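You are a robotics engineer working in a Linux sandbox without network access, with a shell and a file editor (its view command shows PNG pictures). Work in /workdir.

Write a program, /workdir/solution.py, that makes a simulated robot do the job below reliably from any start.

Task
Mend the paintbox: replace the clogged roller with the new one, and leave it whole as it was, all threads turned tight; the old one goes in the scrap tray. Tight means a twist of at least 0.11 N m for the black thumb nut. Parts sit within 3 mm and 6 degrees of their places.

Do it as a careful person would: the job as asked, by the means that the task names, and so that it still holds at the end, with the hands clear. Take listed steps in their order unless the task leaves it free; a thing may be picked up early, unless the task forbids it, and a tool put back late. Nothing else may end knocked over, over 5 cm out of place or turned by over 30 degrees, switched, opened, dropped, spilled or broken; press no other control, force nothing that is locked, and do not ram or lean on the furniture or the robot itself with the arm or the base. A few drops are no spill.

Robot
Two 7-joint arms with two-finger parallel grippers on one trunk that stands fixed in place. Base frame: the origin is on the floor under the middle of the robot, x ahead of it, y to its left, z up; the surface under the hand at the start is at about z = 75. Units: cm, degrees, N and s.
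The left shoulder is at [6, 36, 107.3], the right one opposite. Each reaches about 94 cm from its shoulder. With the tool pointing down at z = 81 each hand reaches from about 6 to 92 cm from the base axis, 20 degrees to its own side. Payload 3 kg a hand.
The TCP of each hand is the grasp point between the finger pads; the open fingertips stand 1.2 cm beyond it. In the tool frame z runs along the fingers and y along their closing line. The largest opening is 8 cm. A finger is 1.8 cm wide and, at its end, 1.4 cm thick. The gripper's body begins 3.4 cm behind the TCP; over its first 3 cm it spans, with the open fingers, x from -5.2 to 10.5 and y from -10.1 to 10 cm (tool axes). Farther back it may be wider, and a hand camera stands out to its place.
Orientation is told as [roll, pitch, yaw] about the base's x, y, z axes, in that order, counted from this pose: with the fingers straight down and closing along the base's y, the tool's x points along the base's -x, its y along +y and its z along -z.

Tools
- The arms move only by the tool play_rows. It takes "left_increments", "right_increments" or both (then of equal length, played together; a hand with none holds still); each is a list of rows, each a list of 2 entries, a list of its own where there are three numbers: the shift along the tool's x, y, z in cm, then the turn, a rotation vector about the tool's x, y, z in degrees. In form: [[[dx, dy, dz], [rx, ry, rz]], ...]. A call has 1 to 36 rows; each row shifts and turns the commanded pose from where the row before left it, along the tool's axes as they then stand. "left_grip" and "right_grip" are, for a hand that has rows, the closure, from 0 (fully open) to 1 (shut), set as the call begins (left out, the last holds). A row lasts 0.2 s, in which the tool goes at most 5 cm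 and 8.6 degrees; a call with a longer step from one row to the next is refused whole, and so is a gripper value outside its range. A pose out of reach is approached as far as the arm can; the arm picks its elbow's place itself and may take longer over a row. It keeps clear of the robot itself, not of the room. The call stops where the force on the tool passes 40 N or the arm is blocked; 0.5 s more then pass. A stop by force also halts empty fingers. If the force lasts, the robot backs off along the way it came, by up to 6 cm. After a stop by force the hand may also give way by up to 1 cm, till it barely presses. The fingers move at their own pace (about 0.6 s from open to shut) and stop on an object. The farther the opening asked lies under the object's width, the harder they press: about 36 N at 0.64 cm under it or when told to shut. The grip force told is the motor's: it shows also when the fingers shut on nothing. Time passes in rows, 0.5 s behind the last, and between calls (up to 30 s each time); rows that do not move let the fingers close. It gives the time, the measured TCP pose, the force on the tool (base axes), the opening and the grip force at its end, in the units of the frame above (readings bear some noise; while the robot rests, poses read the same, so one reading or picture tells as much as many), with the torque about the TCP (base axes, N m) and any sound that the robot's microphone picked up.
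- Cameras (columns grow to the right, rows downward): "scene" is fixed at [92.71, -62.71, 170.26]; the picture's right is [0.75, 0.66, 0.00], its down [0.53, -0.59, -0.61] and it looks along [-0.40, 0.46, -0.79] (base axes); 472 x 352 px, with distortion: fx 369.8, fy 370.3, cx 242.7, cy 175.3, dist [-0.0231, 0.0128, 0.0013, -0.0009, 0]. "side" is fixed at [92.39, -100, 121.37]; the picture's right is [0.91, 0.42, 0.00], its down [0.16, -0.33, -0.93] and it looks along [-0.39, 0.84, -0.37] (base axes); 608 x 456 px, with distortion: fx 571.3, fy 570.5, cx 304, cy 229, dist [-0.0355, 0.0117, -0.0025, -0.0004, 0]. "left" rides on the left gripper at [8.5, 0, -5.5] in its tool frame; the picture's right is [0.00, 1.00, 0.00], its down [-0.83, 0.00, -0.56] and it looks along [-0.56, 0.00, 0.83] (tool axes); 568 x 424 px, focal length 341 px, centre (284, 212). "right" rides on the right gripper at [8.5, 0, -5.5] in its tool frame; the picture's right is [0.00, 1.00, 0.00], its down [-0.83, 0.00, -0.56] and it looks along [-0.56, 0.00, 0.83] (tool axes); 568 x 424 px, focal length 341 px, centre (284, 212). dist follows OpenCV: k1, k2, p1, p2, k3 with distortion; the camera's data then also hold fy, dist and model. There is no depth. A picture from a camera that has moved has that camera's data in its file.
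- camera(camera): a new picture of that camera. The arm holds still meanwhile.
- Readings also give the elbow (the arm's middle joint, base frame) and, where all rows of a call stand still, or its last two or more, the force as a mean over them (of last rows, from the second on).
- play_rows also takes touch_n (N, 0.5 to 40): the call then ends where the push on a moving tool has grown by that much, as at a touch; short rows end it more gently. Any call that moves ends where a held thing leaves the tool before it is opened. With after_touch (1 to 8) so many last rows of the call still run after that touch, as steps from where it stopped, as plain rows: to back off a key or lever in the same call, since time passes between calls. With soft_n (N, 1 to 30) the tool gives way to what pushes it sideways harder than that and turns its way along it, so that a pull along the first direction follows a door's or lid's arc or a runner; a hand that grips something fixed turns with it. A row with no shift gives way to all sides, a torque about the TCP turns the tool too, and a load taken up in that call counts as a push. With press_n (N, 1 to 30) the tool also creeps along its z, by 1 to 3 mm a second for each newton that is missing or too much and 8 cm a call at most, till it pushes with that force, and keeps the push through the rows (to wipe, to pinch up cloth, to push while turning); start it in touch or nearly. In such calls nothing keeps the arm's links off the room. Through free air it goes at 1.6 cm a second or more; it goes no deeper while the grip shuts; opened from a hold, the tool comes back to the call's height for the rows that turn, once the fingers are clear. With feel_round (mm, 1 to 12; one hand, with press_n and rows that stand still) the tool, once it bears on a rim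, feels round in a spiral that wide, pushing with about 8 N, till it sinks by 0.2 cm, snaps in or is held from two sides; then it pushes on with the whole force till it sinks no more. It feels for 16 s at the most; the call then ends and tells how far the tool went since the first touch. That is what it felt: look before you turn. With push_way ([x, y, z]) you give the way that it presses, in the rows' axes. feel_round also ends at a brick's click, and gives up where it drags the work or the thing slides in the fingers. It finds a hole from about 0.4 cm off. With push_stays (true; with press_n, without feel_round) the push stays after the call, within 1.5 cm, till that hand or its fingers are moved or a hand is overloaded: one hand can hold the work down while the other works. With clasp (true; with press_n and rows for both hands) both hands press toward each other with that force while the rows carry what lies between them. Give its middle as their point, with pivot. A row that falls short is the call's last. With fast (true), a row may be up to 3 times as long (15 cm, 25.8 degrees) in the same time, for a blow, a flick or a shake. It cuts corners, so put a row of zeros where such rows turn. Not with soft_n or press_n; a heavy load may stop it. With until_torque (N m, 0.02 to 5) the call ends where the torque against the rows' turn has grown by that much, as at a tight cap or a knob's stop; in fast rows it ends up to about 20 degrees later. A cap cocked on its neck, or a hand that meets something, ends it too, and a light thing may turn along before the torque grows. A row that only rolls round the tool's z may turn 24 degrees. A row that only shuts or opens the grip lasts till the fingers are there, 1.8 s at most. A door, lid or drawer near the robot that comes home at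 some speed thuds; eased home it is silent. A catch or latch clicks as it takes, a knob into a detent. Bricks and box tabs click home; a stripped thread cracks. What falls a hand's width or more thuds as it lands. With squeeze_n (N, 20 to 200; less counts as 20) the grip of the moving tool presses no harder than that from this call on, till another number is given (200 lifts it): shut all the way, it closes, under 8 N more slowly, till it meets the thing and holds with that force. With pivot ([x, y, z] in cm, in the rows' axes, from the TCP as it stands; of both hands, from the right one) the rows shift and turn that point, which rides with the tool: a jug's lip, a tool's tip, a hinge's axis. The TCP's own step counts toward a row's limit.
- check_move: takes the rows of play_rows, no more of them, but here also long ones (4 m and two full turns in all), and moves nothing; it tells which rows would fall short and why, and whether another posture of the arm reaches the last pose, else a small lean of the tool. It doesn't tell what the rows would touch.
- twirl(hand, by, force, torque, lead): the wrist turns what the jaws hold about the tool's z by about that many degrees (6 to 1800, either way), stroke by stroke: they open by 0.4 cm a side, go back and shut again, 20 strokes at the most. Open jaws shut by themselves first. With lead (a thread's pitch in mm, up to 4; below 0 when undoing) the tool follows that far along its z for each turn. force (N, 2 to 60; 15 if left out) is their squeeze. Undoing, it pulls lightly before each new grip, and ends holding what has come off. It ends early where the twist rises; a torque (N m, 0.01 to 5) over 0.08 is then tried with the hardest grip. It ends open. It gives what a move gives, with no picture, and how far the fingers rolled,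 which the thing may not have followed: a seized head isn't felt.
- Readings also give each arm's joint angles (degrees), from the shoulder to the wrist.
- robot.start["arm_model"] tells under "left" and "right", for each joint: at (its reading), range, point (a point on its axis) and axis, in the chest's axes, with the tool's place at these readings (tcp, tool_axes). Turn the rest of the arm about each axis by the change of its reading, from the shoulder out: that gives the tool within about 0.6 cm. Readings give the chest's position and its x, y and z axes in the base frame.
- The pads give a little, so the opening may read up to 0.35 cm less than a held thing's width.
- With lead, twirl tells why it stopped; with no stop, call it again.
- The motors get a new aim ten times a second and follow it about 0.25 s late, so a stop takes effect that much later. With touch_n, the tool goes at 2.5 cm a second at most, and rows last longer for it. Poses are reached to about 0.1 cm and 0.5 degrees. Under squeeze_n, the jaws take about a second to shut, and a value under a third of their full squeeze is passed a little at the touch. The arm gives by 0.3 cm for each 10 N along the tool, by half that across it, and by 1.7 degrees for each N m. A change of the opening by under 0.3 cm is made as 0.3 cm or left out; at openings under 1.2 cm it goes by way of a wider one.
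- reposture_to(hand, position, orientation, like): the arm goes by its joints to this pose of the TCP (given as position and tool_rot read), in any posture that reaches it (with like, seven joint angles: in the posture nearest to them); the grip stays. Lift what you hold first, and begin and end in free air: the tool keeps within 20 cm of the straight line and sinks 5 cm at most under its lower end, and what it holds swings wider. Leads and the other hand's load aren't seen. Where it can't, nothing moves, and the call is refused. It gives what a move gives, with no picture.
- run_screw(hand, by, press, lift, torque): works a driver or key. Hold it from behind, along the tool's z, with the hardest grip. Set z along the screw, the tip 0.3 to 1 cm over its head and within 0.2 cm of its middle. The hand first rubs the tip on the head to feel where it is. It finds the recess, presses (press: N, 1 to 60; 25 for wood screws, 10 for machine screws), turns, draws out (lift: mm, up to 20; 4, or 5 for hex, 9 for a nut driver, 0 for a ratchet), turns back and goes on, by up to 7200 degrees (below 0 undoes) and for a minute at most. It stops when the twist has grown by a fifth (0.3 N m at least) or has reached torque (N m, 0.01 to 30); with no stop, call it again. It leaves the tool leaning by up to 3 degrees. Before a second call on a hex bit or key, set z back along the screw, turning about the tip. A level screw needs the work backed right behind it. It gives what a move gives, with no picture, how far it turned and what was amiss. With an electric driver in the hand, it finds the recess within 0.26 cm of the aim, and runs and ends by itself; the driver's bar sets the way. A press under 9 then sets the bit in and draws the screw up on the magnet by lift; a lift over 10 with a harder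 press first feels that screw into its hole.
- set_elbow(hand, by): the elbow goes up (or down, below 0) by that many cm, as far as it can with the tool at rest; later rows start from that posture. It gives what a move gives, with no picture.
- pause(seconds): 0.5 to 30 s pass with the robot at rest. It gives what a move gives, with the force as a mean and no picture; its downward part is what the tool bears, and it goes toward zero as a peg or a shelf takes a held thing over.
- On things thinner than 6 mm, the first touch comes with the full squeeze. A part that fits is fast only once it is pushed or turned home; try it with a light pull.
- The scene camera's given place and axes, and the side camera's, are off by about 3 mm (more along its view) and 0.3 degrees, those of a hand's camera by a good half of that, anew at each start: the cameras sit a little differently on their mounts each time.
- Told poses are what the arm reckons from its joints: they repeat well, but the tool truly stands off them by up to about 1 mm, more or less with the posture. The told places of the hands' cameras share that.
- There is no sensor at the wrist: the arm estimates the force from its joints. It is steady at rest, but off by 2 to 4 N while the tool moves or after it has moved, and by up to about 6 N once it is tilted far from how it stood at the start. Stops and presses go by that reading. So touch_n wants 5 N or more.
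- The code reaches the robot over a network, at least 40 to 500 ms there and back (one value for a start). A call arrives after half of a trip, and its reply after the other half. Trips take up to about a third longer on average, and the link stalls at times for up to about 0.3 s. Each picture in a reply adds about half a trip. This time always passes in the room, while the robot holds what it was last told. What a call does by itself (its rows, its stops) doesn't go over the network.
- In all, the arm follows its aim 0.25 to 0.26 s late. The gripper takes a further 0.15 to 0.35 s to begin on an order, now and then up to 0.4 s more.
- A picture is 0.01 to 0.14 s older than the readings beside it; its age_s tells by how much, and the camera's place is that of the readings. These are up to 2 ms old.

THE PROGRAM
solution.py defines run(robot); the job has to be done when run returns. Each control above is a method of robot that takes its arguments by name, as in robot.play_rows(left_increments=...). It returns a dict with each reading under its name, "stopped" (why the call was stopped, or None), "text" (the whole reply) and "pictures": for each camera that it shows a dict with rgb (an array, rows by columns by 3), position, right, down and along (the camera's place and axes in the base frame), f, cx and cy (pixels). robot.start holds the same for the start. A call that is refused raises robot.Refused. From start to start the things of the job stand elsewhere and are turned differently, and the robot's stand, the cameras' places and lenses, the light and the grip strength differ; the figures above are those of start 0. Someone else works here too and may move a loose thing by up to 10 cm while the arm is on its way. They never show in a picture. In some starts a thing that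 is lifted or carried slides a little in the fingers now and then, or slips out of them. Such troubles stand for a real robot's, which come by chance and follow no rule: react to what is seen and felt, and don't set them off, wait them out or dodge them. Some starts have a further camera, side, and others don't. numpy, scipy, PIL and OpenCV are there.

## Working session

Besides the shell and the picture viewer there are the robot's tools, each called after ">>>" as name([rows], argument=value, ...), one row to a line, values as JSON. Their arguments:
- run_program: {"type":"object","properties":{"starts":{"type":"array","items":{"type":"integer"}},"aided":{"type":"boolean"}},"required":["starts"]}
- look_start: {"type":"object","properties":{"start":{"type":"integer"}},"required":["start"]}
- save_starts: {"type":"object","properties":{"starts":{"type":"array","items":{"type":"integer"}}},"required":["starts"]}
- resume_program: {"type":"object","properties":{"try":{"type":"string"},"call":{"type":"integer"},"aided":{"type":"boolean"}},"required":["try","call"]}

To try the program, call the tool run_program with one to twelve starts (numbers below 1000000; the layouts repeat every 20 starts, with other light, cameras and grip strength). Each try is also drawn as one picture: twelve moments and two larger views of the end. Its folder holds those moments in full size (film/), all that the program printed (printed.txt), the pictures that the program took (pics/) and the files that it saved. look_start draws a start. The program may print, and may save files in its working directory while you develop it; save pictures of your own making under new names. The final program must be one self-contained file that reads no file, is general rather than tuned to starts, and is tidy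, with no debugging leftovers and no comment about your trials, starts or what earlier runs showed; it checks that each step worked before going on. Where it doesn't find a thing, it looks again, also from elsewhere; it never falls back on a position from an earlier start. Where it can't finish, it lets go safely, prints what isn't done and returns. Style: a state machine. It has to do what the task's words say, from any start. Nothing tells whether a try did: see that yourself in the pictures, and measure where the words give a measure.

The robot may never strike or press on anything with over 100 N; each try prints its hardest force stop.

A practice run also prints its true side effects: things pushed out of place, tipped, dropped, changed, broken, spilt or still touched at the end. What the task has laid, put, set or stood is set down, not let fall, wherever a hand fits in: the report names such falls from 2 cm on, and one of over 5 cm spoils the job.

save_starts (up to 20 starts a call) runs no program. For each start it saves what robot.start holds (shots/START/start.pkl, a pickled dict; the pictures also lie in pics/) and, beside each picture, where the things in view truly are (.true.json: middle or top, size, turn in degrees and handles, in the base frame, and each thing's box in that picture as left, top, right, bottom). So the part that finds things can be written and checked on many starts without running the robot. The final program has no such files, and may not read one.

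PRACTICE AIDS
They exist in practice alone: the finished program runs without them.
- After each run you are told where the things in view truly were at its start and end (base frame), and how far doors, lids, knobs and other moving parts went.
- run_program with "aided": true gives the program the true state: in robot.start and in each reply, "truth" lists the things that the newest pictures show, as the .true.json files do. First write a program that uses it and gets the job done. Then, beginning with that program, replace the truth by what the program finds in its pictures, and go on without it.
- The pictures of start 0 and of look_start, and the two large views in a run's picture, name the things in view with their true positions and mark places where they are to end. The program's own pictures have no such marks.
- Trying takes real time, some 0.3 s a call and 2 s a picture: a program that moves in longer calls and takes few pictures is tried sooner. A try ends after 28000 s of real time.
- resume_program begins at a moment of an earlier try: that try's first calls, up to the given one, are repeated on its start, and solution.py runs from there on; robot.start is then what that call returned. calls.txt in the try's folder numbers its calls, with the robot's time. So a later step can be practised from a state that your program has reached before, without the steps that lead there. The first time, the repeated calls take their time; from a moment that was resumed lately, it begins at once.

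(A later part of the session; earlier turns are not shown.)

```bash
cd /workdir; ls; ls src tmp dev; wc -l src/*; cat build.py
```

```text
build.py
dev
pics
runs
shots
solution.py
src
start0
tmp
dev:
base.py
e1.py
e2.py
e3.py
e4.py
e5.py
e6.py
e7.py
e8.py
x1.py

src:
a_geometry.py
b_shapes.py
c_vision.py
d_chain.py
e_arm.py
f_things.py
g_job.py
z_debug.py

tmp:
a.png
b.png
g1.py
g2.py
geo.py
k1.py
k2.py
k3.py
lib.py
mont.py
p0.py
p1.py
p2.py
p3.py
sum.py
sum2.py
t1.py
t10.py
t11.py
t12.py
t13.py
t14.py
t2.py
t3.py
t4.py
t5.py
t6.py
t7.py
t8.py
t9.py
v1.py
v2.py
v3.py
   80 src/a_geometry.py
  222 src/b_shapes.py
  262 src/c_vision.py
  161 src/d_chain.py
  136 src/e_arm.py
   98 src/f_things.py
  478 src/g_job.py
   57 src/z_debug.py
 1494 total
import glob, sys
final = 'final' in sys.argv
text = ''
for f in sorted(glob.glob('/workdir/src/[a-z]_*.py')):
    if final and 'z_debug' in f: continue
    text += open(f).read()
if final: text = ''.join(l for l in text.splitlines(True) if not l.rstrip().endswith('# DEBUG'))
compile(text, 'solution.py', 'exec')
open('/workdir/solution.py', 'w').write(text)
print(len(text.splitlines()), 'lines; longest', max(map(len, text.splitlines())))
```

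```bash
cd /workdir; cat src/a_geometry.py src/b_shapes.py
```

```text
"""Mends the paintbox: swaps its clogged roller for the new one and closes it up tight.

Things are found in the hand cameras' pictures by fitting edge models of them.  A state
machine takes the box apart and puts it together again, and looks before and after each step.
Units are cm, degrees and N; a pose is a 4 x 4 matrix in the base frame.
"""
import collections
import itertools
import math

import cv2
import numpy as np

TABLE = 75.0
X, Y, Z = np.eye(3)


# ---------------------------------------------------------------- poses

def pose(position=(0, 0, 0), turn=(0, 0, 0)):
    """The pose at a position, turned by a rotation vector."""
    result = np.eye(4)
    result[:3, :3] = cv2.Rodrigues(np.radians(np.asarray(turn, float)))[0]
    result[:3, 3] = position
    return result


def upright(position, yaw):
    return pose(position, (0, 0, yaw))


def downward(position, yaw, pitch=0.0):
    """A tool pose with the fingers down; the hand's camera looks on in the yaw's direction."""
    return upright(position, yaw) @ pose(turn=(0, 180 + pitch, 0))


def inverse(frame):
    return np.linalg.inv(frame)


def place(frame, points):
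    return np.asarray(points, float) @ frame[:3, :3].T + frame[:3, 3]


def shifted(frame, shift):
    return pose(shift) @ frame


def at_height(frame, z):
    return shifted(frame, (0, 0, z - frame[2, 3]))


def rotation_vector(frame):
    return np.degrees(cv2.Rodrigues(np.ascontiguousarray(frame[:3, :3]))[0].ravel())


def yaw_of(frame):
    """The yaw of an upright thing or a downward tool, read from its y axis."""
    return math.degrees(math.atan2(-frame[0, 1], frame[1, 1]))


def wrap(angle, period=360.0):
    return (angle + period / 2) % period - period / 2


def apart(first, second):
    """The level distance between two poses."""
    return float(np.linalg.norm(first[:2, 3] - second[:2, 3]))


def unit(vectors):
    return vectors / (np.linalg.norm(vectors, axis=-1, keepdims=True) + 1e-9)


def stepped(frame, step, axes):
    """The pose after a shift and a turn about its own origin, both told in the given axes."""
    moved = pose(turn=axes @ step[3:]) @ frame
    moved[:3, 3] = frame[:3, 3] + axes @ step[:3]
    return moved


# ---------------------------------------------------------------- shapes of the things

class Solid:
    """A block, or a drum round its z axis, given by its half sizes."""

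    def __init__(self, frame, half, is_drum):
        self.frame, self.half, self.is_drum = frame, np.array(half), is_drum
        self.into = inverse(frame)

    def hides(self, eye, points):
        """Which of the points lie behind this solid, seen from the eye."""
        start = place(self.into, eye)
        ray = place(self.into, points) - start + 1e-9
        half = self.half - 0.03
        ends = np.stack([(-half - start) / ray, (half - start) / ray])
        enter, leave = ends.min(0), ends.max(0)
        if self.is_drum:
            a, b = (ray[:, :2] ** 2).sum(1), ray[:, :2] @ start[:2]
            root = b * b - a * (start[:2] @ start[:2] - half[0] ** 2)
            chord = np.sign(root) * np.sqrt(np.abs(root))
            enter[:, 0], leave[:, 0] = (-b - chord) / a, (-b + chord) / a
        return (enter.max(1) < np.minimum(leave.min(1), 1.0)) & (leave.min(1) > 0)

    def distance(self, points):
        """How far the points lie outside this solid; below zero inside."""
        local = np.abs(place(self.into, points))
        if self.is_drum:
            local[..., :2] = np.linalg.norm(local[..., :2], axis=-1, keepdims=True) * (1, 0)
        beyond = local - self.half
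        return np.linalg.norm(np.maximum(beyond, 0), axis=-1) + np.minimum(beyond.max(-1), 0)

    def surface(self, count):
        """Points spread over the surface."""
        random = np.random.default_rng(0)
        local = random.uniform(-0.85, 0.85, (count, 3))
        areas = 1 / self.half
        faces = random.choice(3, count, p=areas / areas.sum())
        local[np.arange(count), faces] = random.choice([-1, 1], count)
        if self.is_drum:
            local[:, :2] = unit(local[:, :2]) * np.where(faces == 2, 0.7, 1.0)[:, None]
        return place(self.frame, local * self.half)


class Shape:
    """Edge samples (point, tangent, weight), coloured marks and the solids that hide them.
    The key is the colour that a search for the shape looks out for."""
    SPACING = 0.25

    def __init__(self, key=None):
        self.key = key
        self.edges = np.zeros((0, 7))
        self.solids = []
        self.marks = {}

    def _edge(self, points, tangents, weight):
        rows = np.c_[points, np.broadcast_to(tangents, points.shape), np.full(len(points), weight)]
        self.edges = np.vstack([self.edges, rows])
        return self

    def _solid(self, solid, colour=None):
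        self.solids.append(solid)
        return self.mark(colour, solid.surface(70)) if colour else self

    def mark(self, colour, points):
        self.marks[colour] = np.vstack([self.marks.get(colour, np.zeros((0, 3))), points])
        return self

    def line(self, start, end, weight=1.0, spacing=SPACING):
        start, end = np.array(start, float), np.array(end, float)
        count = max(1, round(np.linalg.norm(end - start) / spacing))
        share = (np.arange(count)[:, None] + 0.5) / count
        return self._edge(start + share * (end - start), unit(end - start), weight)

    def rectangle(self, z, hx, hy, corner=0.1, weight=1.0):
        for side in (-1, 1):
            self.line((corner - hx, side * hy, z), (hx - corner, side * hy, z), weight)
            self.line((side * hx, corner - hy, z), (side * hx, hy - corner, z), weight)
        return self

    def ring(self, frame, radius, weight=1.0):
        angle = np.linspace(0, 2 * np.pi, max(12, int(radius * 32)), endpoint=False)
        out = np.c_[np.cos(angle), np.sin(angle), 0 * angle]
        return self._edge(place(frame, out * radius), np.cross(Z, out) @ frame[:3, :3].T, weight)

    def block(self, centre, half, colour=None, turn=(0, 0, 0)):
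        return self._solid(Solid(pose(centre, turn), half, False), colour)

    def drum(self, centre, radius, half, colour=None, turn=(0, 0, 0), rims=(-1, 1)):
        frame = pose(centre, turn)
        for side in rims:
            self.ring(frame @ pose(side * half * Z), radius)
        return self._solid(Solid(frame, (radius, radius, half), True), colour)

    def add(self, other, frame):
        for solid in other.solids:
            self._solid(Solid(frame @ solid.frame, solid.half, solid.is_drum))
        for colour, points in other.marks.items():
            self.mark(colour, place(frame, points))
        edges = other.edges
        return self._edge(place(frame, edges[:, :3]), edges[:, 3:6] @ frame[:3, :3].T, edges[:, 6])

    def outline(self, eye):
        """The edge samples, with the drums' silhouettes as seen from the eye."""
        outline = Shape()
        for drum in (solid for solid in self.solids if solid.is_drum):
            seen = place(drum.into, eye)
            radius, half = drum.half[1:]
            spread = math.acos(min(1.0, radius / (np.linalg.norm(seen[:2]) + 1e-9)))
            for side in (-1, 1):
                angle = math.atan2(seen[1], seen[0]) + side * spread
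                rim = radius * np.array([math.cos(angle), math.sin(angle), 0])
                outline.line(*place(drum.frame, [rim - half * Z, rim + half * Z]), spacing=0.2)
        return np.vstack([self.edges, outline.edges])

    def hides(self, eye, points):
        hidden = np.zeros(len(points), bool)
        for solid in self.solids:
            hidden |= solid.hides(eye, points)
        return hidden

    @property
    def size(self):
        return float(np.linalg.norm(self.edges[:, :2], axis=1).mean())

    def distance(self, points):
        return np.min([solid.distance(points) for solid in self.solids], axis=0)


STUD_X, STUD_TOP, BODY_TOP, COVER_TOP, AXLE_Z = 5.2, 5.6, 4.0, 4.5, 3.4
NUT_HALF, DRUM_RADIUS, TRAY_FLOOR, REST_AXLE_Z = 0.7, 1.6, 0.4, 2.7


def body_shape():
    """The open paintbox; its origin is on the table and x runs through the studs."""
    shape = Shape("navy").block((0, 0, 0.4), (7.7, 4.1, 0.39), "navy")
    shape.rectangle(0.45, 7.8, 4.2, 0.5, 0.3)
    shape.rectangle(BODY_TOP, 6.48, 2.79).rectangle(BODY_TOP, 3.8, 1.99)
    shape.rectangle(0.8, 6.46, 2.78, weight=0.3)
    for side in (-1, 1):
        shape.block((side * 5.13, 0, 2.4), (1.33, 2.78, 1.6), "navy")
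        shape.block((0, side * 2.39, 2.4), (3.9, 0.39, 1.6), "navy")
        shape.drum((side * STUD_X, 0, 4.78), 0.28, 0.78, rims=(1,))
        for across in (-2.78, 2.78):
            shape.line((side * 6.45, across, 0.9), (side * 6.45, across, 3.9), 0.5)
    return shape


def cover_shape():
    """The cover with its window and two fences; its origin is the middle of its underside."""
    shape = Shape("grey").rectangle(0.5, 6.5, 2.8, 0.5).rectangle(0.0, 6.5, 2.8, 0.5, 0.5)
    shape.rectangle(0.5, 1.82, 1.18)
    for side in (-1, 1):
        shape.block((side * 4.16, 0, 0.25), (2.34, 2.8, 0.25), "grey")
        shape.block((0, side * 1.99, 0.25), (1.9, 0.81, 0.25))
        shape.block((0, side * 1.485, 1.25), (2.35, 0.15, 0.81))
        shape.ring(pose((side * STUD_X, 0, 0.5)), 0.355)
        for across in (1.335, 1.635):
            shape.line((-2.25, side * across, 2.06), (2.25, side * across, 2.06), 0.3)
    return shape


def nut_shape():
    shape = Shape("black").drum((0, 0, 0), 1.09, 0.65, "black")
    return shape.ring(pose(0.65 * Z), 0.415, 0.5).ring(pose(-0.65 * Z), 0.415, 0.5)


def roller_shape(colour, coat):
    """A roller, with its axle along y."""
    lying = (90, 0, 0)
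    shape = Shape(colour).drum((0, 0, 0), DRUM_RADIUS + coat, 1.0 + coat / 2, colour, lying)
    return shape.drum((0, 0, 0), 0.5, 1.83, None, lying).drum((0, 0, 0), 0.3, 2.7, None, lying)


def rest_shape():
    shape = Shape().block((0, 0, 0.3), (3.5, 3.5, 0.3), "wood").rectangle(0.58, 3.5, 3.5, 0.3)
    for side, half in itertools.product((-1, 1), repeat=2):
        shape.block((half * 0.85, side * 2.4, 1.7), (0.55, 0.35, 1.1))
        shape.line((half * 1.4, side * 2.05, 2.8), (half * 1.4, side * 2.75, 2.8))
        for across in (2.05, 2.75):
            shape.line((half * 0.5, side * across, 2.8), (half * 1.4, side * across, 2.8))
    return shape


def tray_shape():
    shape = Shape("grey").block((0, 0, 0.2), (6.3, 6.3, 0.2), "grey")
    shape.rectangle(2.7, 6.5, 6.5, 1.2).rectangle(2.7, 6.2, 6.2, 1.2, 0.5)
    for quarter in range(4):
        side = upright((0, 0, 0), 90 * quarter)
        shape.block(place(side, (6.35, 0, 1.4)), (0.15, 6.5, 1.4), turn=(0, 0, 90 * quarter))
        shape.mark("mat", place(side, [(7.6, along, 2.7) for along in range(-6, 7)]))
    return shape


def leaflet_shape():
    """The leaflet on its stand; its origin is under its lower edge, and it leans to +x."""
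    sheet = Shape().block((0.15, 0, 15.1), (0.15, 21, 15.1))
    for height, weight in ((0, 1), (13.9, 0.5), (27, 0.5), (30.2, 1)):
        sheet.line((0, -21, height), (0, 21, height), weight, 1.0)
    for side, (across, weight) in itertools.product((-1, 1), ((21, 1), (6.65, 0.5))):
        sheet.line((0, side * across, 0), (0, side * across, 27), weight, 0.7)
    sheet.mark("navy", list(itertools.product([0], np.arange(10.5, 18), (19, 20))))
    sheet.mark("navy", [(0, 8.2, 12.5), (0, 8.2, 13), (0, -2.5, 4.5), (0, -3, 5), (0, -8, 6)])
    sheet.mark("grey", list(itertools.product([0], range(-18, 20, 3), (1.3, 14.8, 29.8))))
    shape = Shape("navy").add(sheet, pose(0.3 * Z, (0, 30, 0)))
    return shape.block((13.5, 0, 8), (4, 13.5, 8))


def press_shape():
    """The rivet press with its lever; its origin is on the table under the ram."""
    foot = Shape().block((0, 0, 0.7), (9.4, 4.4, 0.7)).rectangle(1.3, 9.4, 4.4, 0.4)
    foot.line((3.6, -3.8, 1.4), (3.6, 3.8, 1.4))
    foot.mark("green", list(itertools.product(np.arange(-8.5, 3.0), (-3.7, -2.2, 2.2, 3.7), [1.4])))
    shape = Shape("green").add(foot, pose((-6.3, 0, 0)))
    shape.block((-12, 0, 6.5), (3.5, 1.5, 5.3), "green").block((-6, 0, 15), (8, 1.5, 3.2), "green")
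    return shape.block((2.5, 3.4, 26.5), (1.3, 1.3, 13), turn=(0, 28, 0))


BODY, COVER, NUT, REST = body_shape(), cover_shape(), nut_shape(), rest_shape()
OLD_ROLLER, NEW_ROLLER = roller_shape("red", 0.05), roller_shape("brass", 0.0)
TRAY, LEAFLET, PRESS = tray_shape(), leaflet_shape(), press_shape()
```

```bash
cd /workdir; cat src/c_vision.py
```

```text
# ---------------------------------------------------------------- seeing

def ramp(value, low, high):
    return np.clip((value - low) / (high - low), 0, 1)


def sample(image, pixels):
    """The image's values at an array of (column, row) positions, zero outside."""
    grid = np.ascontiguousarray(pixels.reshape(len(pixels), -1, 2), np.float32)
    values = cv2.remap(image, grid, None, cv2.INTER_LINEAR, borderMode=cv2.BORDER_CONSTANT)
    return values.reshape(pixels.shape[:-1] + image.shape[2:])


class View:
    """A hand camera's picture, with the poses of the camera and of the tool."""

    def __init__(self, picture, tool, mount, opening, tint=None):
        self.tool, self.mount, self.tint = tool, mount, tint
        self.focus, self.centre = picture["f"], np.array([picture["cx"], picture["cy"]]) - 0.5
        self.image = cv2.GaussianBlur(picture["rgb"].astype(np.float32), (0, 0), 0.6)
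        self.free = self._clear_of_fingers(opening)
        self.colours = self._colours()
        self.directions = self._directions()

    @property
    def camera(self):
        return self.tool @ self.mount

    def project(self, points):
        local = place(inverse(self.camera), points)
        return self.centre + self.focus * local[..., :2] / np.maximum(local[..., 2:], 0.5)

    def ground(self, pixels, z):
        """Where the rays through the pixels meet the level z."""
        camera = self.camera
        rays = np.c_[(pixels - self.centre) / self.focus, np.ones(len(pixels))] @ camera[:3, :3].T
        return camera[:3, 3] + rays * (z - camera[2, 3]) / np.minimum(rays[:, 2:], -0.05)

    def scale(self, point):
        """Pixels to the cm at a point."""
        return self.focus / max(4.0, place(inverse(self.camera), point)[2])

    def _clear_of_fingers(self, opening):
        free = np.zeros(self.image.shape[:2], np.float32)
        free[4:-4, 4:-4] = 1
        pad = itertools.product((-1.0, 1.0), (0.0, 1.5), (-0.8, 1.25))
        shank = itertools.chain(itertools.product((-1.1, 1.1), (0.5, 1.6), (-0.3,)),
                                itertools.product((-1.2, 1.2), (1.0, 4.2), (-3.4,)))
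        for corners, side in itertools.product((list(pad), list(shank)), (-1, 1)):
            local = (np.array(corners) + Y * (opening / 2 - 0.1)) * (1, side, 1)
            hull = cv2.convexHull(self.project(place(self.tool, local)).astype(np.int32))
            cv2.fillConvexPoly(free, hull, 0)
        return free

    def _colours(self):
        """For each colour, how well each pixel has it.  The teal mat tells the camera's tint."""
        red, green, blue = np.log(cv2.GaussianBlur(self.image, (0, 0), 0.8) + 6).transpose(2, 0, 1)
        warm, cool, light = red - green, blue - green, green - np.median(green)
        if self.tint is None:
            lit = (self.free > 0) & (light > -0.4)
            mat = lit & (warm < np.percentile(warm[lit], 10) + 0.07)
            self.tint = np.median(warm[mat]) + 0.18, np.median(cool[mat]) + 0.02
        warm, cool = warm - self.tint[0], cool - self.tint[1]
        plain = ramp(np.abs(cool), 0.17, 0.1)
        colours = {
            "navy": ramp(cool, -0.1, 0.0) * ramp(warm, 0.1, 0.0) * ramp(light, -0.1, -0.5),
            "grey": plain * ramp(np.abs(warm - 0.01), 0.12, 0.07) * ramp(light, -1.5, -1.0),
            "black": ramp(light, -0.3, -0.8) * ramp(np.hypot(warm - 0.02, cool), 0.2, 0.12),
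            "red": ramp(warm, 0.25, 0.45) * ramp(cool, -0.3, -0.15),
            "brass": ramp(cool, -0.4, -0.65) * ramp(warm, -0.02, 0.08),
            "wood": ramp(cool, -0.13, -0.23) * ramp(warm, 0.03, 0.12),
            "green": ramp(warm, -0.2, -0.32) * ramp(cool, -0.02, -0.1) * ramp(light, -0.2, -0.5),
            "mat": plain * ramp(np.abs(warm + 0.18), 0.13, 0.08) * ramp(light, -1.5, -1.2),
        }
        return {name: (share * self.free).astype(np.float32) for name, share in colours.items()}

    def _directions(self):
        """The edges' directions at twice their angle, scaled by how clear the edges are."""
        image = cv2.GaussianBlur(self.image, (0, 0), 0.7)
        across, down = (cv2.Sobel(image, -1, *way, scale=1 / 8) for way in ((1, 0), (0, 1)))
        field = np.dstack([(across ** 2 - down ** 2).mean(2), (2 * across * down).mean(2)])
        faint = (0.8 + 0.02 * image.mean(2)) ** 2
        return field * (self.free / (np.linalg.norm(field, axis=2) + faint))[..., None]

    def shows(self, points):
        """Which points lie in the picture, clear of the fingers."""
        return sample(self.free, self.project(points)) > 0.9

    def features(self, shape, frame, others, anywhere=False):
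        """The edge samples and marks of a posed shape that neither it nor the others hide."""
        eye = self.camera[:3, 3]
        groups = [shape.outline(place(inverse(frame), eye)), *shape.marks.values()]
        points = place(frame, np.vstack([group[:, :3] for group in groups]))
        seen = self.shows(points) | anywhere
        for other, other_frame in [(shape, frame), *others]:
            into = inverse(other_frame)
            seen &= ~other.hides(place(into, eye), place(into, points))
        seen = np.split(seen, np.cumsum([len(group) for group in groups[:-1]]))
        edges, *marks = (group[kept] for group, kept in zip(groups, seen))
        return edges, {colour: points[::len(points) // 40 + 1]
                       for colour, points in zip(shape.marks, marks) if len(points) > 2}

    def colouring(self, marks, frame, shifts=np.zeros((1, 3))):
        """For each shift of a pose, the share of its marks that show their colour."""
        shares = [sample(self.colours[colour], self.project(place(frame, points) + shifts[:, None]))
                  .mean(1) for colour, points in marks.items()]
        return np.mean(shares or [np.zeros(len(shifts))], axis=0)

    def normals(self, points, tangents):
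        pixels = self.project(points)
        along = unit(self.project(points + 0.05 * tangents) - pixels)
        return pixels, along[..., ::-1] * (-1, 1)

    def nearest_edges(self, pixels, normals, reach):
        """How far along each normal the best edge lies, and how clear it is."""
        offsets = np.arange(-reach - 1.5, reach + 1.6, 0.5)
        line = pixels[:, None] + offsets[:, None] * normals[:, None]
        along = (normals[:, ::-1] * (-1, 1))[:, None]
        profile = sum(sample(self.image, line + k * along) for k in (-2, -1, 0, 1, 2)) / 5
        slope = np.sqrt(((profile[:, 2:] - profile[:, :-2]) ** 2).mean(2))
        before, here, after = slope[:, :-2], slope[:, 1:-1], slope[:, 2:]
        offsets = offsets[2:-2]
        clarity = here ** 2 / (here ** 2 + (1.0 + 0.03 * profile[:, 2:-2].mean(2)) ** 2)
        merit = (here >= np.maximum(before, after)) * clarity * here ** 0.25
        best = np.arange(len(pixels)), (merit * np.exp(-0.7 * (offsets / reach) ** 2)).argmax(1)
        fine = 0.25 * (after - before) / (2 * here - before - after + 1e-6)
        return offsets[best[1]] + np.clip(fine[best], -0.25, 0.25), (clarity * (merit > 0))[best]

    def edge_equations(self, edges, frame, reach):
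        """For each edge sample: its point, the pixels that a shift of it moves it across the
        edge, the pixels to the picture's edge, and the weight of that finding."""
        points = place(frame, edges[:, :3])
        pixels, normals = self.normals(points, edges[:, 3:6] @ frame[:3, :3].T)
        offsets, clarity = self.nearest_edges(pixels, normals, reach)
        local = place(inverse(self.camera), points)
        inward = -(normals * local[:, :2]).sum(1) / local[:, 2]
        slopes = np.c_[normals, inward] * self.focus / local[:, 2:] @ self.camera[:3, :3].T
        return points, slopes, offsets, edges[:, 6] * clarity / (1 + (2 * offsets / reach) ** 2)


def rates(points, slopes, origin, axes):
    """Pixels across each edge for each cm of shift and degree of turn about the origin."""
    return np.c_[slopes @ axes, np.radians(np.cross(points - origin, slopes) @ axes)]


class Fit:
    """A shape's pose in a view, with the shares of its edges and colours that the view bears out."""

    def __init__(self, view, shape, frame, others=()):
        self.frame, self.support, self.colour, self.shown = frame, 0.0, 0.0, 0.0
        edges, marks = view.features(shape, frame, others)
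        if len(edges) < 12:
            return
        pixels, normals = view.normals(place(frame, edges[:, :3]), edges[:, 3:6] @ frame[:3, :3].T)
        offsets, clarity = view.nearest_edges(pixels, normals, 2.5)
        agreed = (sample(view.directions, pixels) * doubled(normals)).sum(1)
        hit = ramp(np.abs(offsets), 2.0, 1.0) * ramp(clarity, 0.15, 0.4) * ramp(agreed, 0, 0.15)
        self.support = float(np.average(hit, weights=edges[:, 6]))
        keyed = {colour: points for colour, points in marks.items() if colour == shape.key}
        self.colour = math.prod(view.colouring(group, frame)[0] for group in (marks, keyed or marks)) ** 0.5
        self.shown = float(view.shows(place(frame, shape.edges[:, :3])).mean())

    @property
    def merit(self):
        return self.support * math.sqrt(self.colour) * min(1.0, self.shown / 0.6)


def doubled(normals):
    across, down = normals[..., 0], normals[..., 1]
    return np.stack([across ** 2 - down ** 2, 2 * across * down], -1)


def refine(views, shape, frame, spread, axes=np.eye(3), others=(), reaches=(4, 3, 2, 2)):
    """Draws the shape's edges onto the pictures' edges; spread tells how free each motion is."""
    spread = np.maximum(spread, 1e-4)
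    moved = np.zeros(6)
    for reach in reaches:
        normal, right = np.diag(1 / spread ** 2), -moved / spread ** 2
        for view in views:
            edges = view.features(shape, frame, others)[0]
            if len(edges):
                points, slopes, offsets, weights = view.edge_equations(edges, frame, reach)
                rows = rates(points, slopes, frame[:3, 3], axes)
                normal, right = normal + rows.T * weights @ rows, right + rows.T @ (weights * offsets)
        step = np.linalg.solve(normal, right)
        frame, moved = stepped(frame, step, axes), moved + step
    return frame


def calibrate(views, shape, frames, others):
    """How the camera truly sits on its hand, and the shape's pose, from its fits in views
    between which the hand was rolled.  The camera's error turns with the hand; the shape doesn't."""
    spread = np.array([5, 5, 1e-4, 1e-4, 1e-4, 5, 0.3, 0.3, 0.3, 0.3, 0.3, 0.3])
    frame, mount = upright((*frames[0][:2, 3], TABLE), yaw_of(frames[0])), views[0].mount
    for _ in range(3):
        normal, right = np.diag(25 / spread ** 2), np.zeros(12)
        for view, own in zip(views, frames):
            edges = view.features(shape, own, others)[0]
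            points, slopes, offsets, weights = view.edge_equations(edges, own, 2)
            offsets = offsets + ((points - place(frame, edges[:, :3])) * slopes).sum(1)
            rows = np.c_[rates(points, slopes, frame[:3, 3], np.eye(3)),
                         -rates(points, slopes, view.camera[:3, 3], view.tool[:3, :3])]
            normal, right = normal + rows.T * weights @ rows, right + rows.T @ (weights * offsets)
        step = np.linalg.solve(normal, right) * (spread > 0.1)
        frame, mount = stepped(frame, step[:6], np.eye(3)), stepped(mount, step[6:], np.eye(3))
        frames = [frame] * len(views)
        for view in views:
            view.mount = mount
    return mount, frame


def spaced(half_range, step):
    count = math.ceil(half_range / step - 0.5)
    return np.linspace(-half_range, half_range, 2 * count + 1) if count > 0 else np.zeros(1)


def scan(view, shape, guess, ranges, axes, others):
    """The best (score, pose) pairs of a grid within the ranges (three shifts, three turns)."""
    scale = view.scale(guess[:3, 3])
    step = max(2.5 / scale, min(max(ranges[:3]) / 8, shape.size / 5, 1.0))
    blur = 0.5 * step * scale
    directions = cv2.GaussianBlur(view.directions, (0, 0), blur) * math.sqrt(blur)
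    shifts = np.array(list(itertools.product(*(spaced(r, step) for r in ranges[:3])))) @ axes.T
    turn_step = math.degrees(1.2 * step / shape.size)
    found = []
    for turn in itertools.product(*(spaced(r, turn_step) for r in ranges[3:])):
        frame = stepped(guess, np.r_[0, 0, 0, turn], axes)
        edges, marks = view.features(shape, frame, others, anywhere=True)
        if len(edges) >= 12:
            edges = edges[::len(edges) // 150 + 1]
            pixels, normals = view.normals(place(frame, edges[:, :3]) + shifts[:, None],
                                           edges[:, 3:6] @ frame[:3, :3].T)
            scores = (sample(directions, pixels) * doubled(normals)).sum(2) @ edges[:, 6]
            scores = scores / max(edges[:, 6].sum(), 30) + 0.6 * view.colouring(marks, frame, shifts)
            found += [(scores[k], shifted(frame, shifts[k])) for k in np.argsort(-scores)[:2]]
    return sorted(found, key=lambda item: -item[0]), blur


def match(view, shape, guess, ranges, axes=np.eye(3), others=(), play=0.0):
    """The best fit within the ranges about the guess; play frees further motions a little."""
    found, blur = scan(view, shape, guess, ranges, axes, others)
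    spread, reaches = np.array(ranges) + play, (max(3.0, 2 * blur), 3, 2, 2)
    fits = [Fit(view, shape, refine([view], shape, frame, spread, axes, others, reaches), others)
            for _, frame in found[:3]]
    return max(fits or [Fit(view, shape, guess, others)], key=lambda fit: fit.merit)


def find(view, shape, resting, yaw_range, others=()):
    """Searches all of the table that is in view for a shape that rests like the given pose."""
    half = 7.0 if shape.size > 3 else 4.0
    shifts = np.array(list(itertools.product(spaced(half, 0.7), spaced(half, 0.7), [0])))
    found = []
    for x, y in itertools.product(np.arange(20, 90, 2 * half), np.arange(-75, 62, 2 * half)):
        guess = shifted(resting, (x - resting[0, 3], y - resting[1, 3], 0))
        if view.colouring({shape.key: shape.marks[shape.key][::4]}, guess, shifts).max() > 0.15:
            found += scan(view, shape, guess, (half, half, 0, 0, 0, yaw_range), np.eye(3), others)[0][:1]
    found.sort(key=lambda item: -item[0])
    near = (1.2, 1.2, 0, 0, 0, min(yaw_range, 50 / shape.size))
    fits = [match(view, shape, frame, near, others=others) for _, frame in found[:6]]
    return sorted(fits, key=lambda fit: -fit.merit)
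```

```bash
cd /workdir; cat src/d_chain.py src/e_arm.py
```

```text
# ---------------------------------------------------------------- the arms' kinematics

HAND_BALLS = np.array([
    *[(0, y, z, 3.2) for y in (-7.4, -3, 3, 7.4) for z in (-6.4, -7.4)],
    (9.0, 0, -5.9, 2.2), (5.0, 0, -7.0, 1.5), (-3.6, 0, -5.8, 2.2),
    (0, 7, -12.5, 2.6), (0, -7, -12.5, 2.6), (0, 0, -13.5, 4.8), (0, 0, -19, 5.2), (0, 0, -23.5, 5.2)])
FOREARM_BALLS = np.array([(0, 0, 5.7), (0, 7.5, 5.7), (5, 9.5, 3.4), (9, 9, 3.4), (14, 8, 3.4),
                          (18, 5, 4.2), (22, 0, 6), (30, 0, 6), (38, 0, 7)])


class Chain:
    """An arm's joints and a model of its bulk, as balls."""

    def __init__(self, start, hand):
        model = start["arm_model"][hand]
        chest = pose(start["chest position"])
        chest[:3, :3] = np.transpose(start["chest axes"])
        self.inward = 1 if hand == "right" else -1
        self.rest, self.limits = np.array(model["at"]), np.array(model["range"])
        self.points, self.axes = place(chest, model["point"]), model["axis"] @ chest[:3, :3].T
        self.tool = pose(model["tcp"])
        self.tool[:3, :3] = np.transpose(model["tool_axes"])
        self.tool = chest @ self.tool
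        self.shoulder = self.points[0]

    def forward(self, joints):
        """The joints' points and axes, and the tool's pose."""
        moved, points, axes = np.eye(4), [], []
        for point, axis, angle in zip(self.points, self.axes, joints - self.rest):
            points.append(place(moved, point))
            axes.append(moved[:3, :3] @ axis)
            turn = pose(turn=axis * angle)
            turn[:3, 3] = point - turn[:3, :3] @ point
            moved = moved @ turn
        return np.array(points), np.array(axes), moved @ self.tool

    def solve(self, target, joints, swing=None):
        """The nearest joint angles for a pose, or None; swing puts the elbow so far to the left."""
        left = unit(np.cross(Z, target[:3, 3] - self.shoulder))
        for _ in range(25):
            points, axes, tool = self.forward(joints)
            error = np.r_[target[:3, 3] - tool[:3, 3], rotation_vector(target @ inverse(tool))]
            rows = np.c_[np.radians(np.cross(axes, tool[:3, 3] - points)), axes].T
            if swing is not None:
                error = np.r_[error, swing - left @ (points[3] - self.shoulder)]
                elbow = np.radians(np.cross(axes, points[3] - points)) @ left * (np.arange(7) < 3)
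                rows = np.vstack([rows, elbow])
            if np.abs(error).max() < 0.1:
                within = (joints > self.limits[:, 0] + 4) & (joints < self.limits[:, 1] - 4)
                return joints if within.all() else None
            step = rows.T @ np.linalg.solve(rows @ rows.T + 2e-4 * np.eye(len(rows)), error)
            joints = joints + step * min(1.0, 20 / np.abs(step).max())
        return None

    def balls(self, joints):
        """Centres and radii of balls that cover the hand (less its fingers) and the forearm."""
        points, axes, tool = self.forward(joints)
        back = axes[4] * np.sign(axes[4] @ (points[3] - points[5]))
        forearm = points[5] + FOREARM_BALLS[:, :2] @ np.array([back, self.inward * axes[5]])
        return (np.vstack([place(tool, HAND_BALLS[:, :3]), forearm]),
                np.r_[HAND_BALLS[:, 3], FOREARM_BALLS[:, 2]])

    def off_middle(self, tool):
        """How far the tool's yaw lies from the middle of the turn that the wrist has there."""
        return wrap(yaw_of(tool) - self.middle_yaw(tool))

    def middle_yaw(self, tool):
        out = tool[:3, 3] - self.shoulder
        return math.degrees(math.atan2(out[1], out[0])) + 45 * self.inward

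    def between(self, start, goal, step, turn):
        """Poses on the straight way to the goal, turning the way round that the wrist can."""
        spin = sum(sign * (self.middle_yaw(tool) + self.off_middle(tool))
                   for sign, tool in ((1, goal), (-1, start)))
        tilt = rotation_vector(inverse(pose(turn=spin * Z) @ start) @ goal)
        motion = np.r_[goal[:3, 3] - start[:3, 3], spin * Z]
        count = math.ceil(max(np.linalg.norm(motion[:3]) / step,
                              (abs(spin) + np.linalg.norm(tilt)) / turn) - 0.002)
        return [stepped(start, motion * share, np.eye(3)) @ pose(turn=tilt * share)
                for share in np.linspace(0, 1, count + 1)[1:]]


# ---------------------------------------------------------------- planning

CARRY_Z, OVER_ALL_Z, HIGH_Z = 84.5, 107.0, 120.0
GOOD_ROOM, LEAST_ROOM = 2.5, 0.7

Way = collections.namedtuple("Way", "room joints tool corners")
NO_WAY = Way(-99.0, None, None, [])


def roomiest(options):
    """The first option with room enough, else the roomiest; the demand sinks as the search goes on."""
    best = NO_WAY
    for count, option in enumerate(options):
        best = option if option.room > best.room else best
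        if best.room >= max(GOOD_ROOM - 0.04 * count, 2 * LEAST_ROOM):
            break
    return best


def rolled(tool, angle):
    return tool @ pose(turn=angle * Z)


class Planner:
    """Rehearses an arm's moves among the tall and the low things, as (shape, pose) pairs."""

    def __init__(self, chain, tall, low):
        self.chain = chain
        self.obstacles = [(shape, inverse(frame), weight)
                          for group, weight in ((tall, 1), (low, 3)) for shape, frame in group]

    def room(self, joints):
        """The least gap round the arm.  Low things may come closer; a stretched arm has none."""
        centres, radii = self.chain.balls(joints)
        lowest = (centres[:, 2] - radii).min()
        gaps = [weight * (shape.distance(place(into, centres)) - radii).min()
                for shape, into, weight in self.obstacles if weight == 1 or lowest < CARRY_Z - 1]
        return min(gaps + [(joints[3] - 33) / 6, 3 * (lowest - TABLE - 1)])

    def follow(self, way, corners):
        """The way, carried on in straight lines through the corners."""
        room, joints, tool, _ = way
        if room <= 0:
            return NO_WAY
        for corner in corners:
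            for tool in self.chain.between(tool, corner, 5, 25):
                joints = self.chain.solve(tool, joints)
                room = -99.0 if joints is None else min(room, self.room(joints))
                if room <= 0:
                    return NO_WAY
        return Way(room, joints, tool, way.corners + corners)

    def route(self, way, goal):
        """The way, carried on to the goal over the low things and round the tall ones."""
        if way.room <= 0 or apart(way.tool, goal) < 0.5 and min(way.tool[2, 3], goal[2, 3]) > CARRY_Z - 0.3:
            return self.follow(way, [goal])
        start, end = (at_height(tool, max(tool[2, 3], CARRY_Z)) for tool in (way.tool, goal))
        lowest = CARRY_Z + (7 if abs(start[2, 3] - end[2, 3]) > 10 else 0)

        def corners(level, detour):
            leave, arrive = shifted(start, detour), shifted(end, detour)
            across = [at_height(tool, max(tool[2, 3], level)) for tool in (leave, arrive)]
            return [start, leave, *across, arrive, end, goal]

        ways = (self.follow(Way(99.0, way.joints, way.tool, []), corners(level, detour))
                for level in (lowest, OVER_ALL_Z) for detour in ((0, 0, 0), (0, 8, 0), (-6, -5, 0)))
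        best = roomiest(ways)
        return Way(min(way.room, best.room), best.joints, best.tool, way.corners + best.corners)

    def visit(self, way, tool, stroke):
        """The way, carried on to a place of work, through the hand's stroke there and up again."""
        sweep = [rolled(tool, side * stroke / 2) for side in (1, -1)]
        if abs(self.chain.off_middle(tool)) + stroke / 2 > 170:
            return NO_WAY
        joints = self.chain.solve(tool, way.joints)
        if joints is not None and self.room(joints) < -1:
            return NO_WAY
        return self.follow(self.route(way, tool), sweep + [at_height(tool, max(tool[2, 3], CARRY_Z))])


# ---------------------------------------------------------------- the arms

class Trouble(Exception):
    """A step didn't work."""


class Lost(Trouble):
    """A thing isn't where it was last seen."""

    def __init__(self, thing):
        super().__init__(f"the {thing.name} isn't where it was")
        self.thing = thing


TOLD_MOUNT = pose((8.5, 0, -5.5), -34.25 * Y) @ pose(turn=90 * Z)


def camera_pose(picture):
    left, _, right = np.linalg.svd(np.transpose([picture[axis] for axis in ("right", "down", "along")]))
    frame = pose(picture["position"])
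    frame[:3, :3] = left @ right
    return frame


class Arm:
    """One arm with its gripper and camera.  It keeps track of its aim, the commanded pose.
    A picture tells the tool's pose more finely than the readings, whose offset it also gives."""
    MOST_ROWS, FULL_OPENING = 36, 8.0
    ELBOW_SWINGS = (0, 10, 20, -10)

    def __init__(self, robot, hand):
        self.robot, self.hand, self.reading = robot, hand, robot.start
        self.side = 1 if hand == "left" else -1
        self.chain = Chain(robot.start, hand)
        self.aim = camera_pose(robot.start["pictures"][hand]) @ inverse(TOLD_MOUNT)
        self.offsets = [self.aim[:3, 3] - self.read("position")]
        self.mount, self.tint, self.calibrated = TOLD_MOUNT, None, False
        self.parked = downward((33, 45 * self.side, HIGH_Z), 0)
        self.overview = downward((50, 5 * self.side, 117), 0, 20)
        postures = (self.chain.solve(self.overview, self.joints, swing) for swing in self.ELBOW_SWINGS)
        self.postures = [joints for joints in postures if joints is not None]

    def read(self, name):
        return np.array(self.reading[f"{self.hand}_{name}"], float)

    @property
    def tool(self):
        roll, pitch, yaw = self.read("tool_rot")
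        position = self.read("position") + np.mean(self.offsets[-8:], axis=0)
        return downward(position, yaw, pitch) @ pose(turn=-roll * X)

    @property
    def joints(self):
        return self.read("joint angles")

    @property
    def opening(self):
        return float(self.read("opening"))

    @property
    def way(self):
        return Way(99.0, self.joints, self.aim, [])

    def play(self, poses, opening=None, **options):
        """Takes the tool through the poses; tells whether a touch ended the move."""
        if opening is not None:
            options[f"{self.hand}_grip"] = 1 - opening / self.FULL_OPENING
        for first in range(0, len(poses), self.MOST_ROWS):
            rows = []
            for goal in poses[first:first + self.MOST_ROWS]:
                step = inverse(self.aim) @ goal
                shift, turn = step[:3, 3].round(2), rotation_vector(step).round(1)
                self.aim = self.aim @ pose(shift, turn)
                rows.append([shift.tolist(), turn.tolist()])
            self.reading = self.robot.play_rows(**{f"{self.hand}_increments": rows}, **options)
            stopped = self.reading["stopped"]
            touched = bool(stopped) and "as much as was asked" in stopped
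            log_call(self, rows, options)  # DEBUG
            if touched or "press_n" in options:
                self.aim = at_height(self.aim, self.tool[2, 3])
            error = inverse(self.aim) @ self.tool
            if np.linalg.norm(error[:3, 3]) > 0.4 or np.linalg.norm(rotation_vector(error)) > 2.5:
                self.aim = self.tool
            if touched:
                return True
            if stopped:
                raise Trouble(stopped)
        return False

    def move(self, *corners, step=3.5, **options):
        poses = []
        for corner in corners:
            poses += self.chain.between(poses[-1] if poses else self.aim, corner, step, 8.0)
        return self.play(poses or [self.aim], **options)

    def roll(self, angle, sink=0.0, rests=0, **options):
        """Rolls the tool about its z, which turns a nut down for an angle above zero."""
        count = math.ceil(abs(angle) / 23)
        shares = [k / count for k in range(1, count + 1)] + [1.0] * rests
        return self.play([self.aim @ pose(sink * k * Z, angle * k * Z) for k in shares], **options)

    def open(self, opening):
        self.play([self.aim], opening)

    def shut(self, squeeze):
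        self.play([self.aim], 0.0, squeeze_n=squeeze)

    def lower(self, goal, step, touch):
        """Goes gently down to the goal, or till it touches; tells how far above the goal it is."""
        for firmness in (touch, touch + 3):
            if not self.move(goal, step=step, touch_n=firmness) or self.tool[2, 3] < goal[2, 3] + 0.35:
                break
        return self.tool[2, 3] - goal[2, 3]

    def take_posture(self, joints):
        """Swings the elbow to where it is at these joint angles, with the tool at the same pose."""
        elbows = [self.chain.forward(angles)[0][3] for angles in (joints, self.joints)]
        if np.linalg.norm(elbows[0] - elbows[1]) > 2.5:
            self.reading = self.robot.reposture_to(
                hand=self.hand, position=self.read("position").tolist(),
                orientation=self.read("tool_rot").tolist(), like=joints.round(1).tolist())
            self.aim = self.tool
            log_posture(self, joints)  # DEBUG

    def look(self):
        self.play([self.aim])
        reply = self.robot.camera(camera=self.hand)
        picture = reply["pictures"][self.hand]
        self.aim = camera_pose(picture) @ inverse(TOLD_MOUNT)
        self.offsets.append(self.aim[:3, 3] - self.read("position"))
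        view = View(picture, self.aim, self.mount, self.opening, self.tint)
        self.tint = view.tint
        log_look(self, view, reply)  # DEBUG
        return view
```

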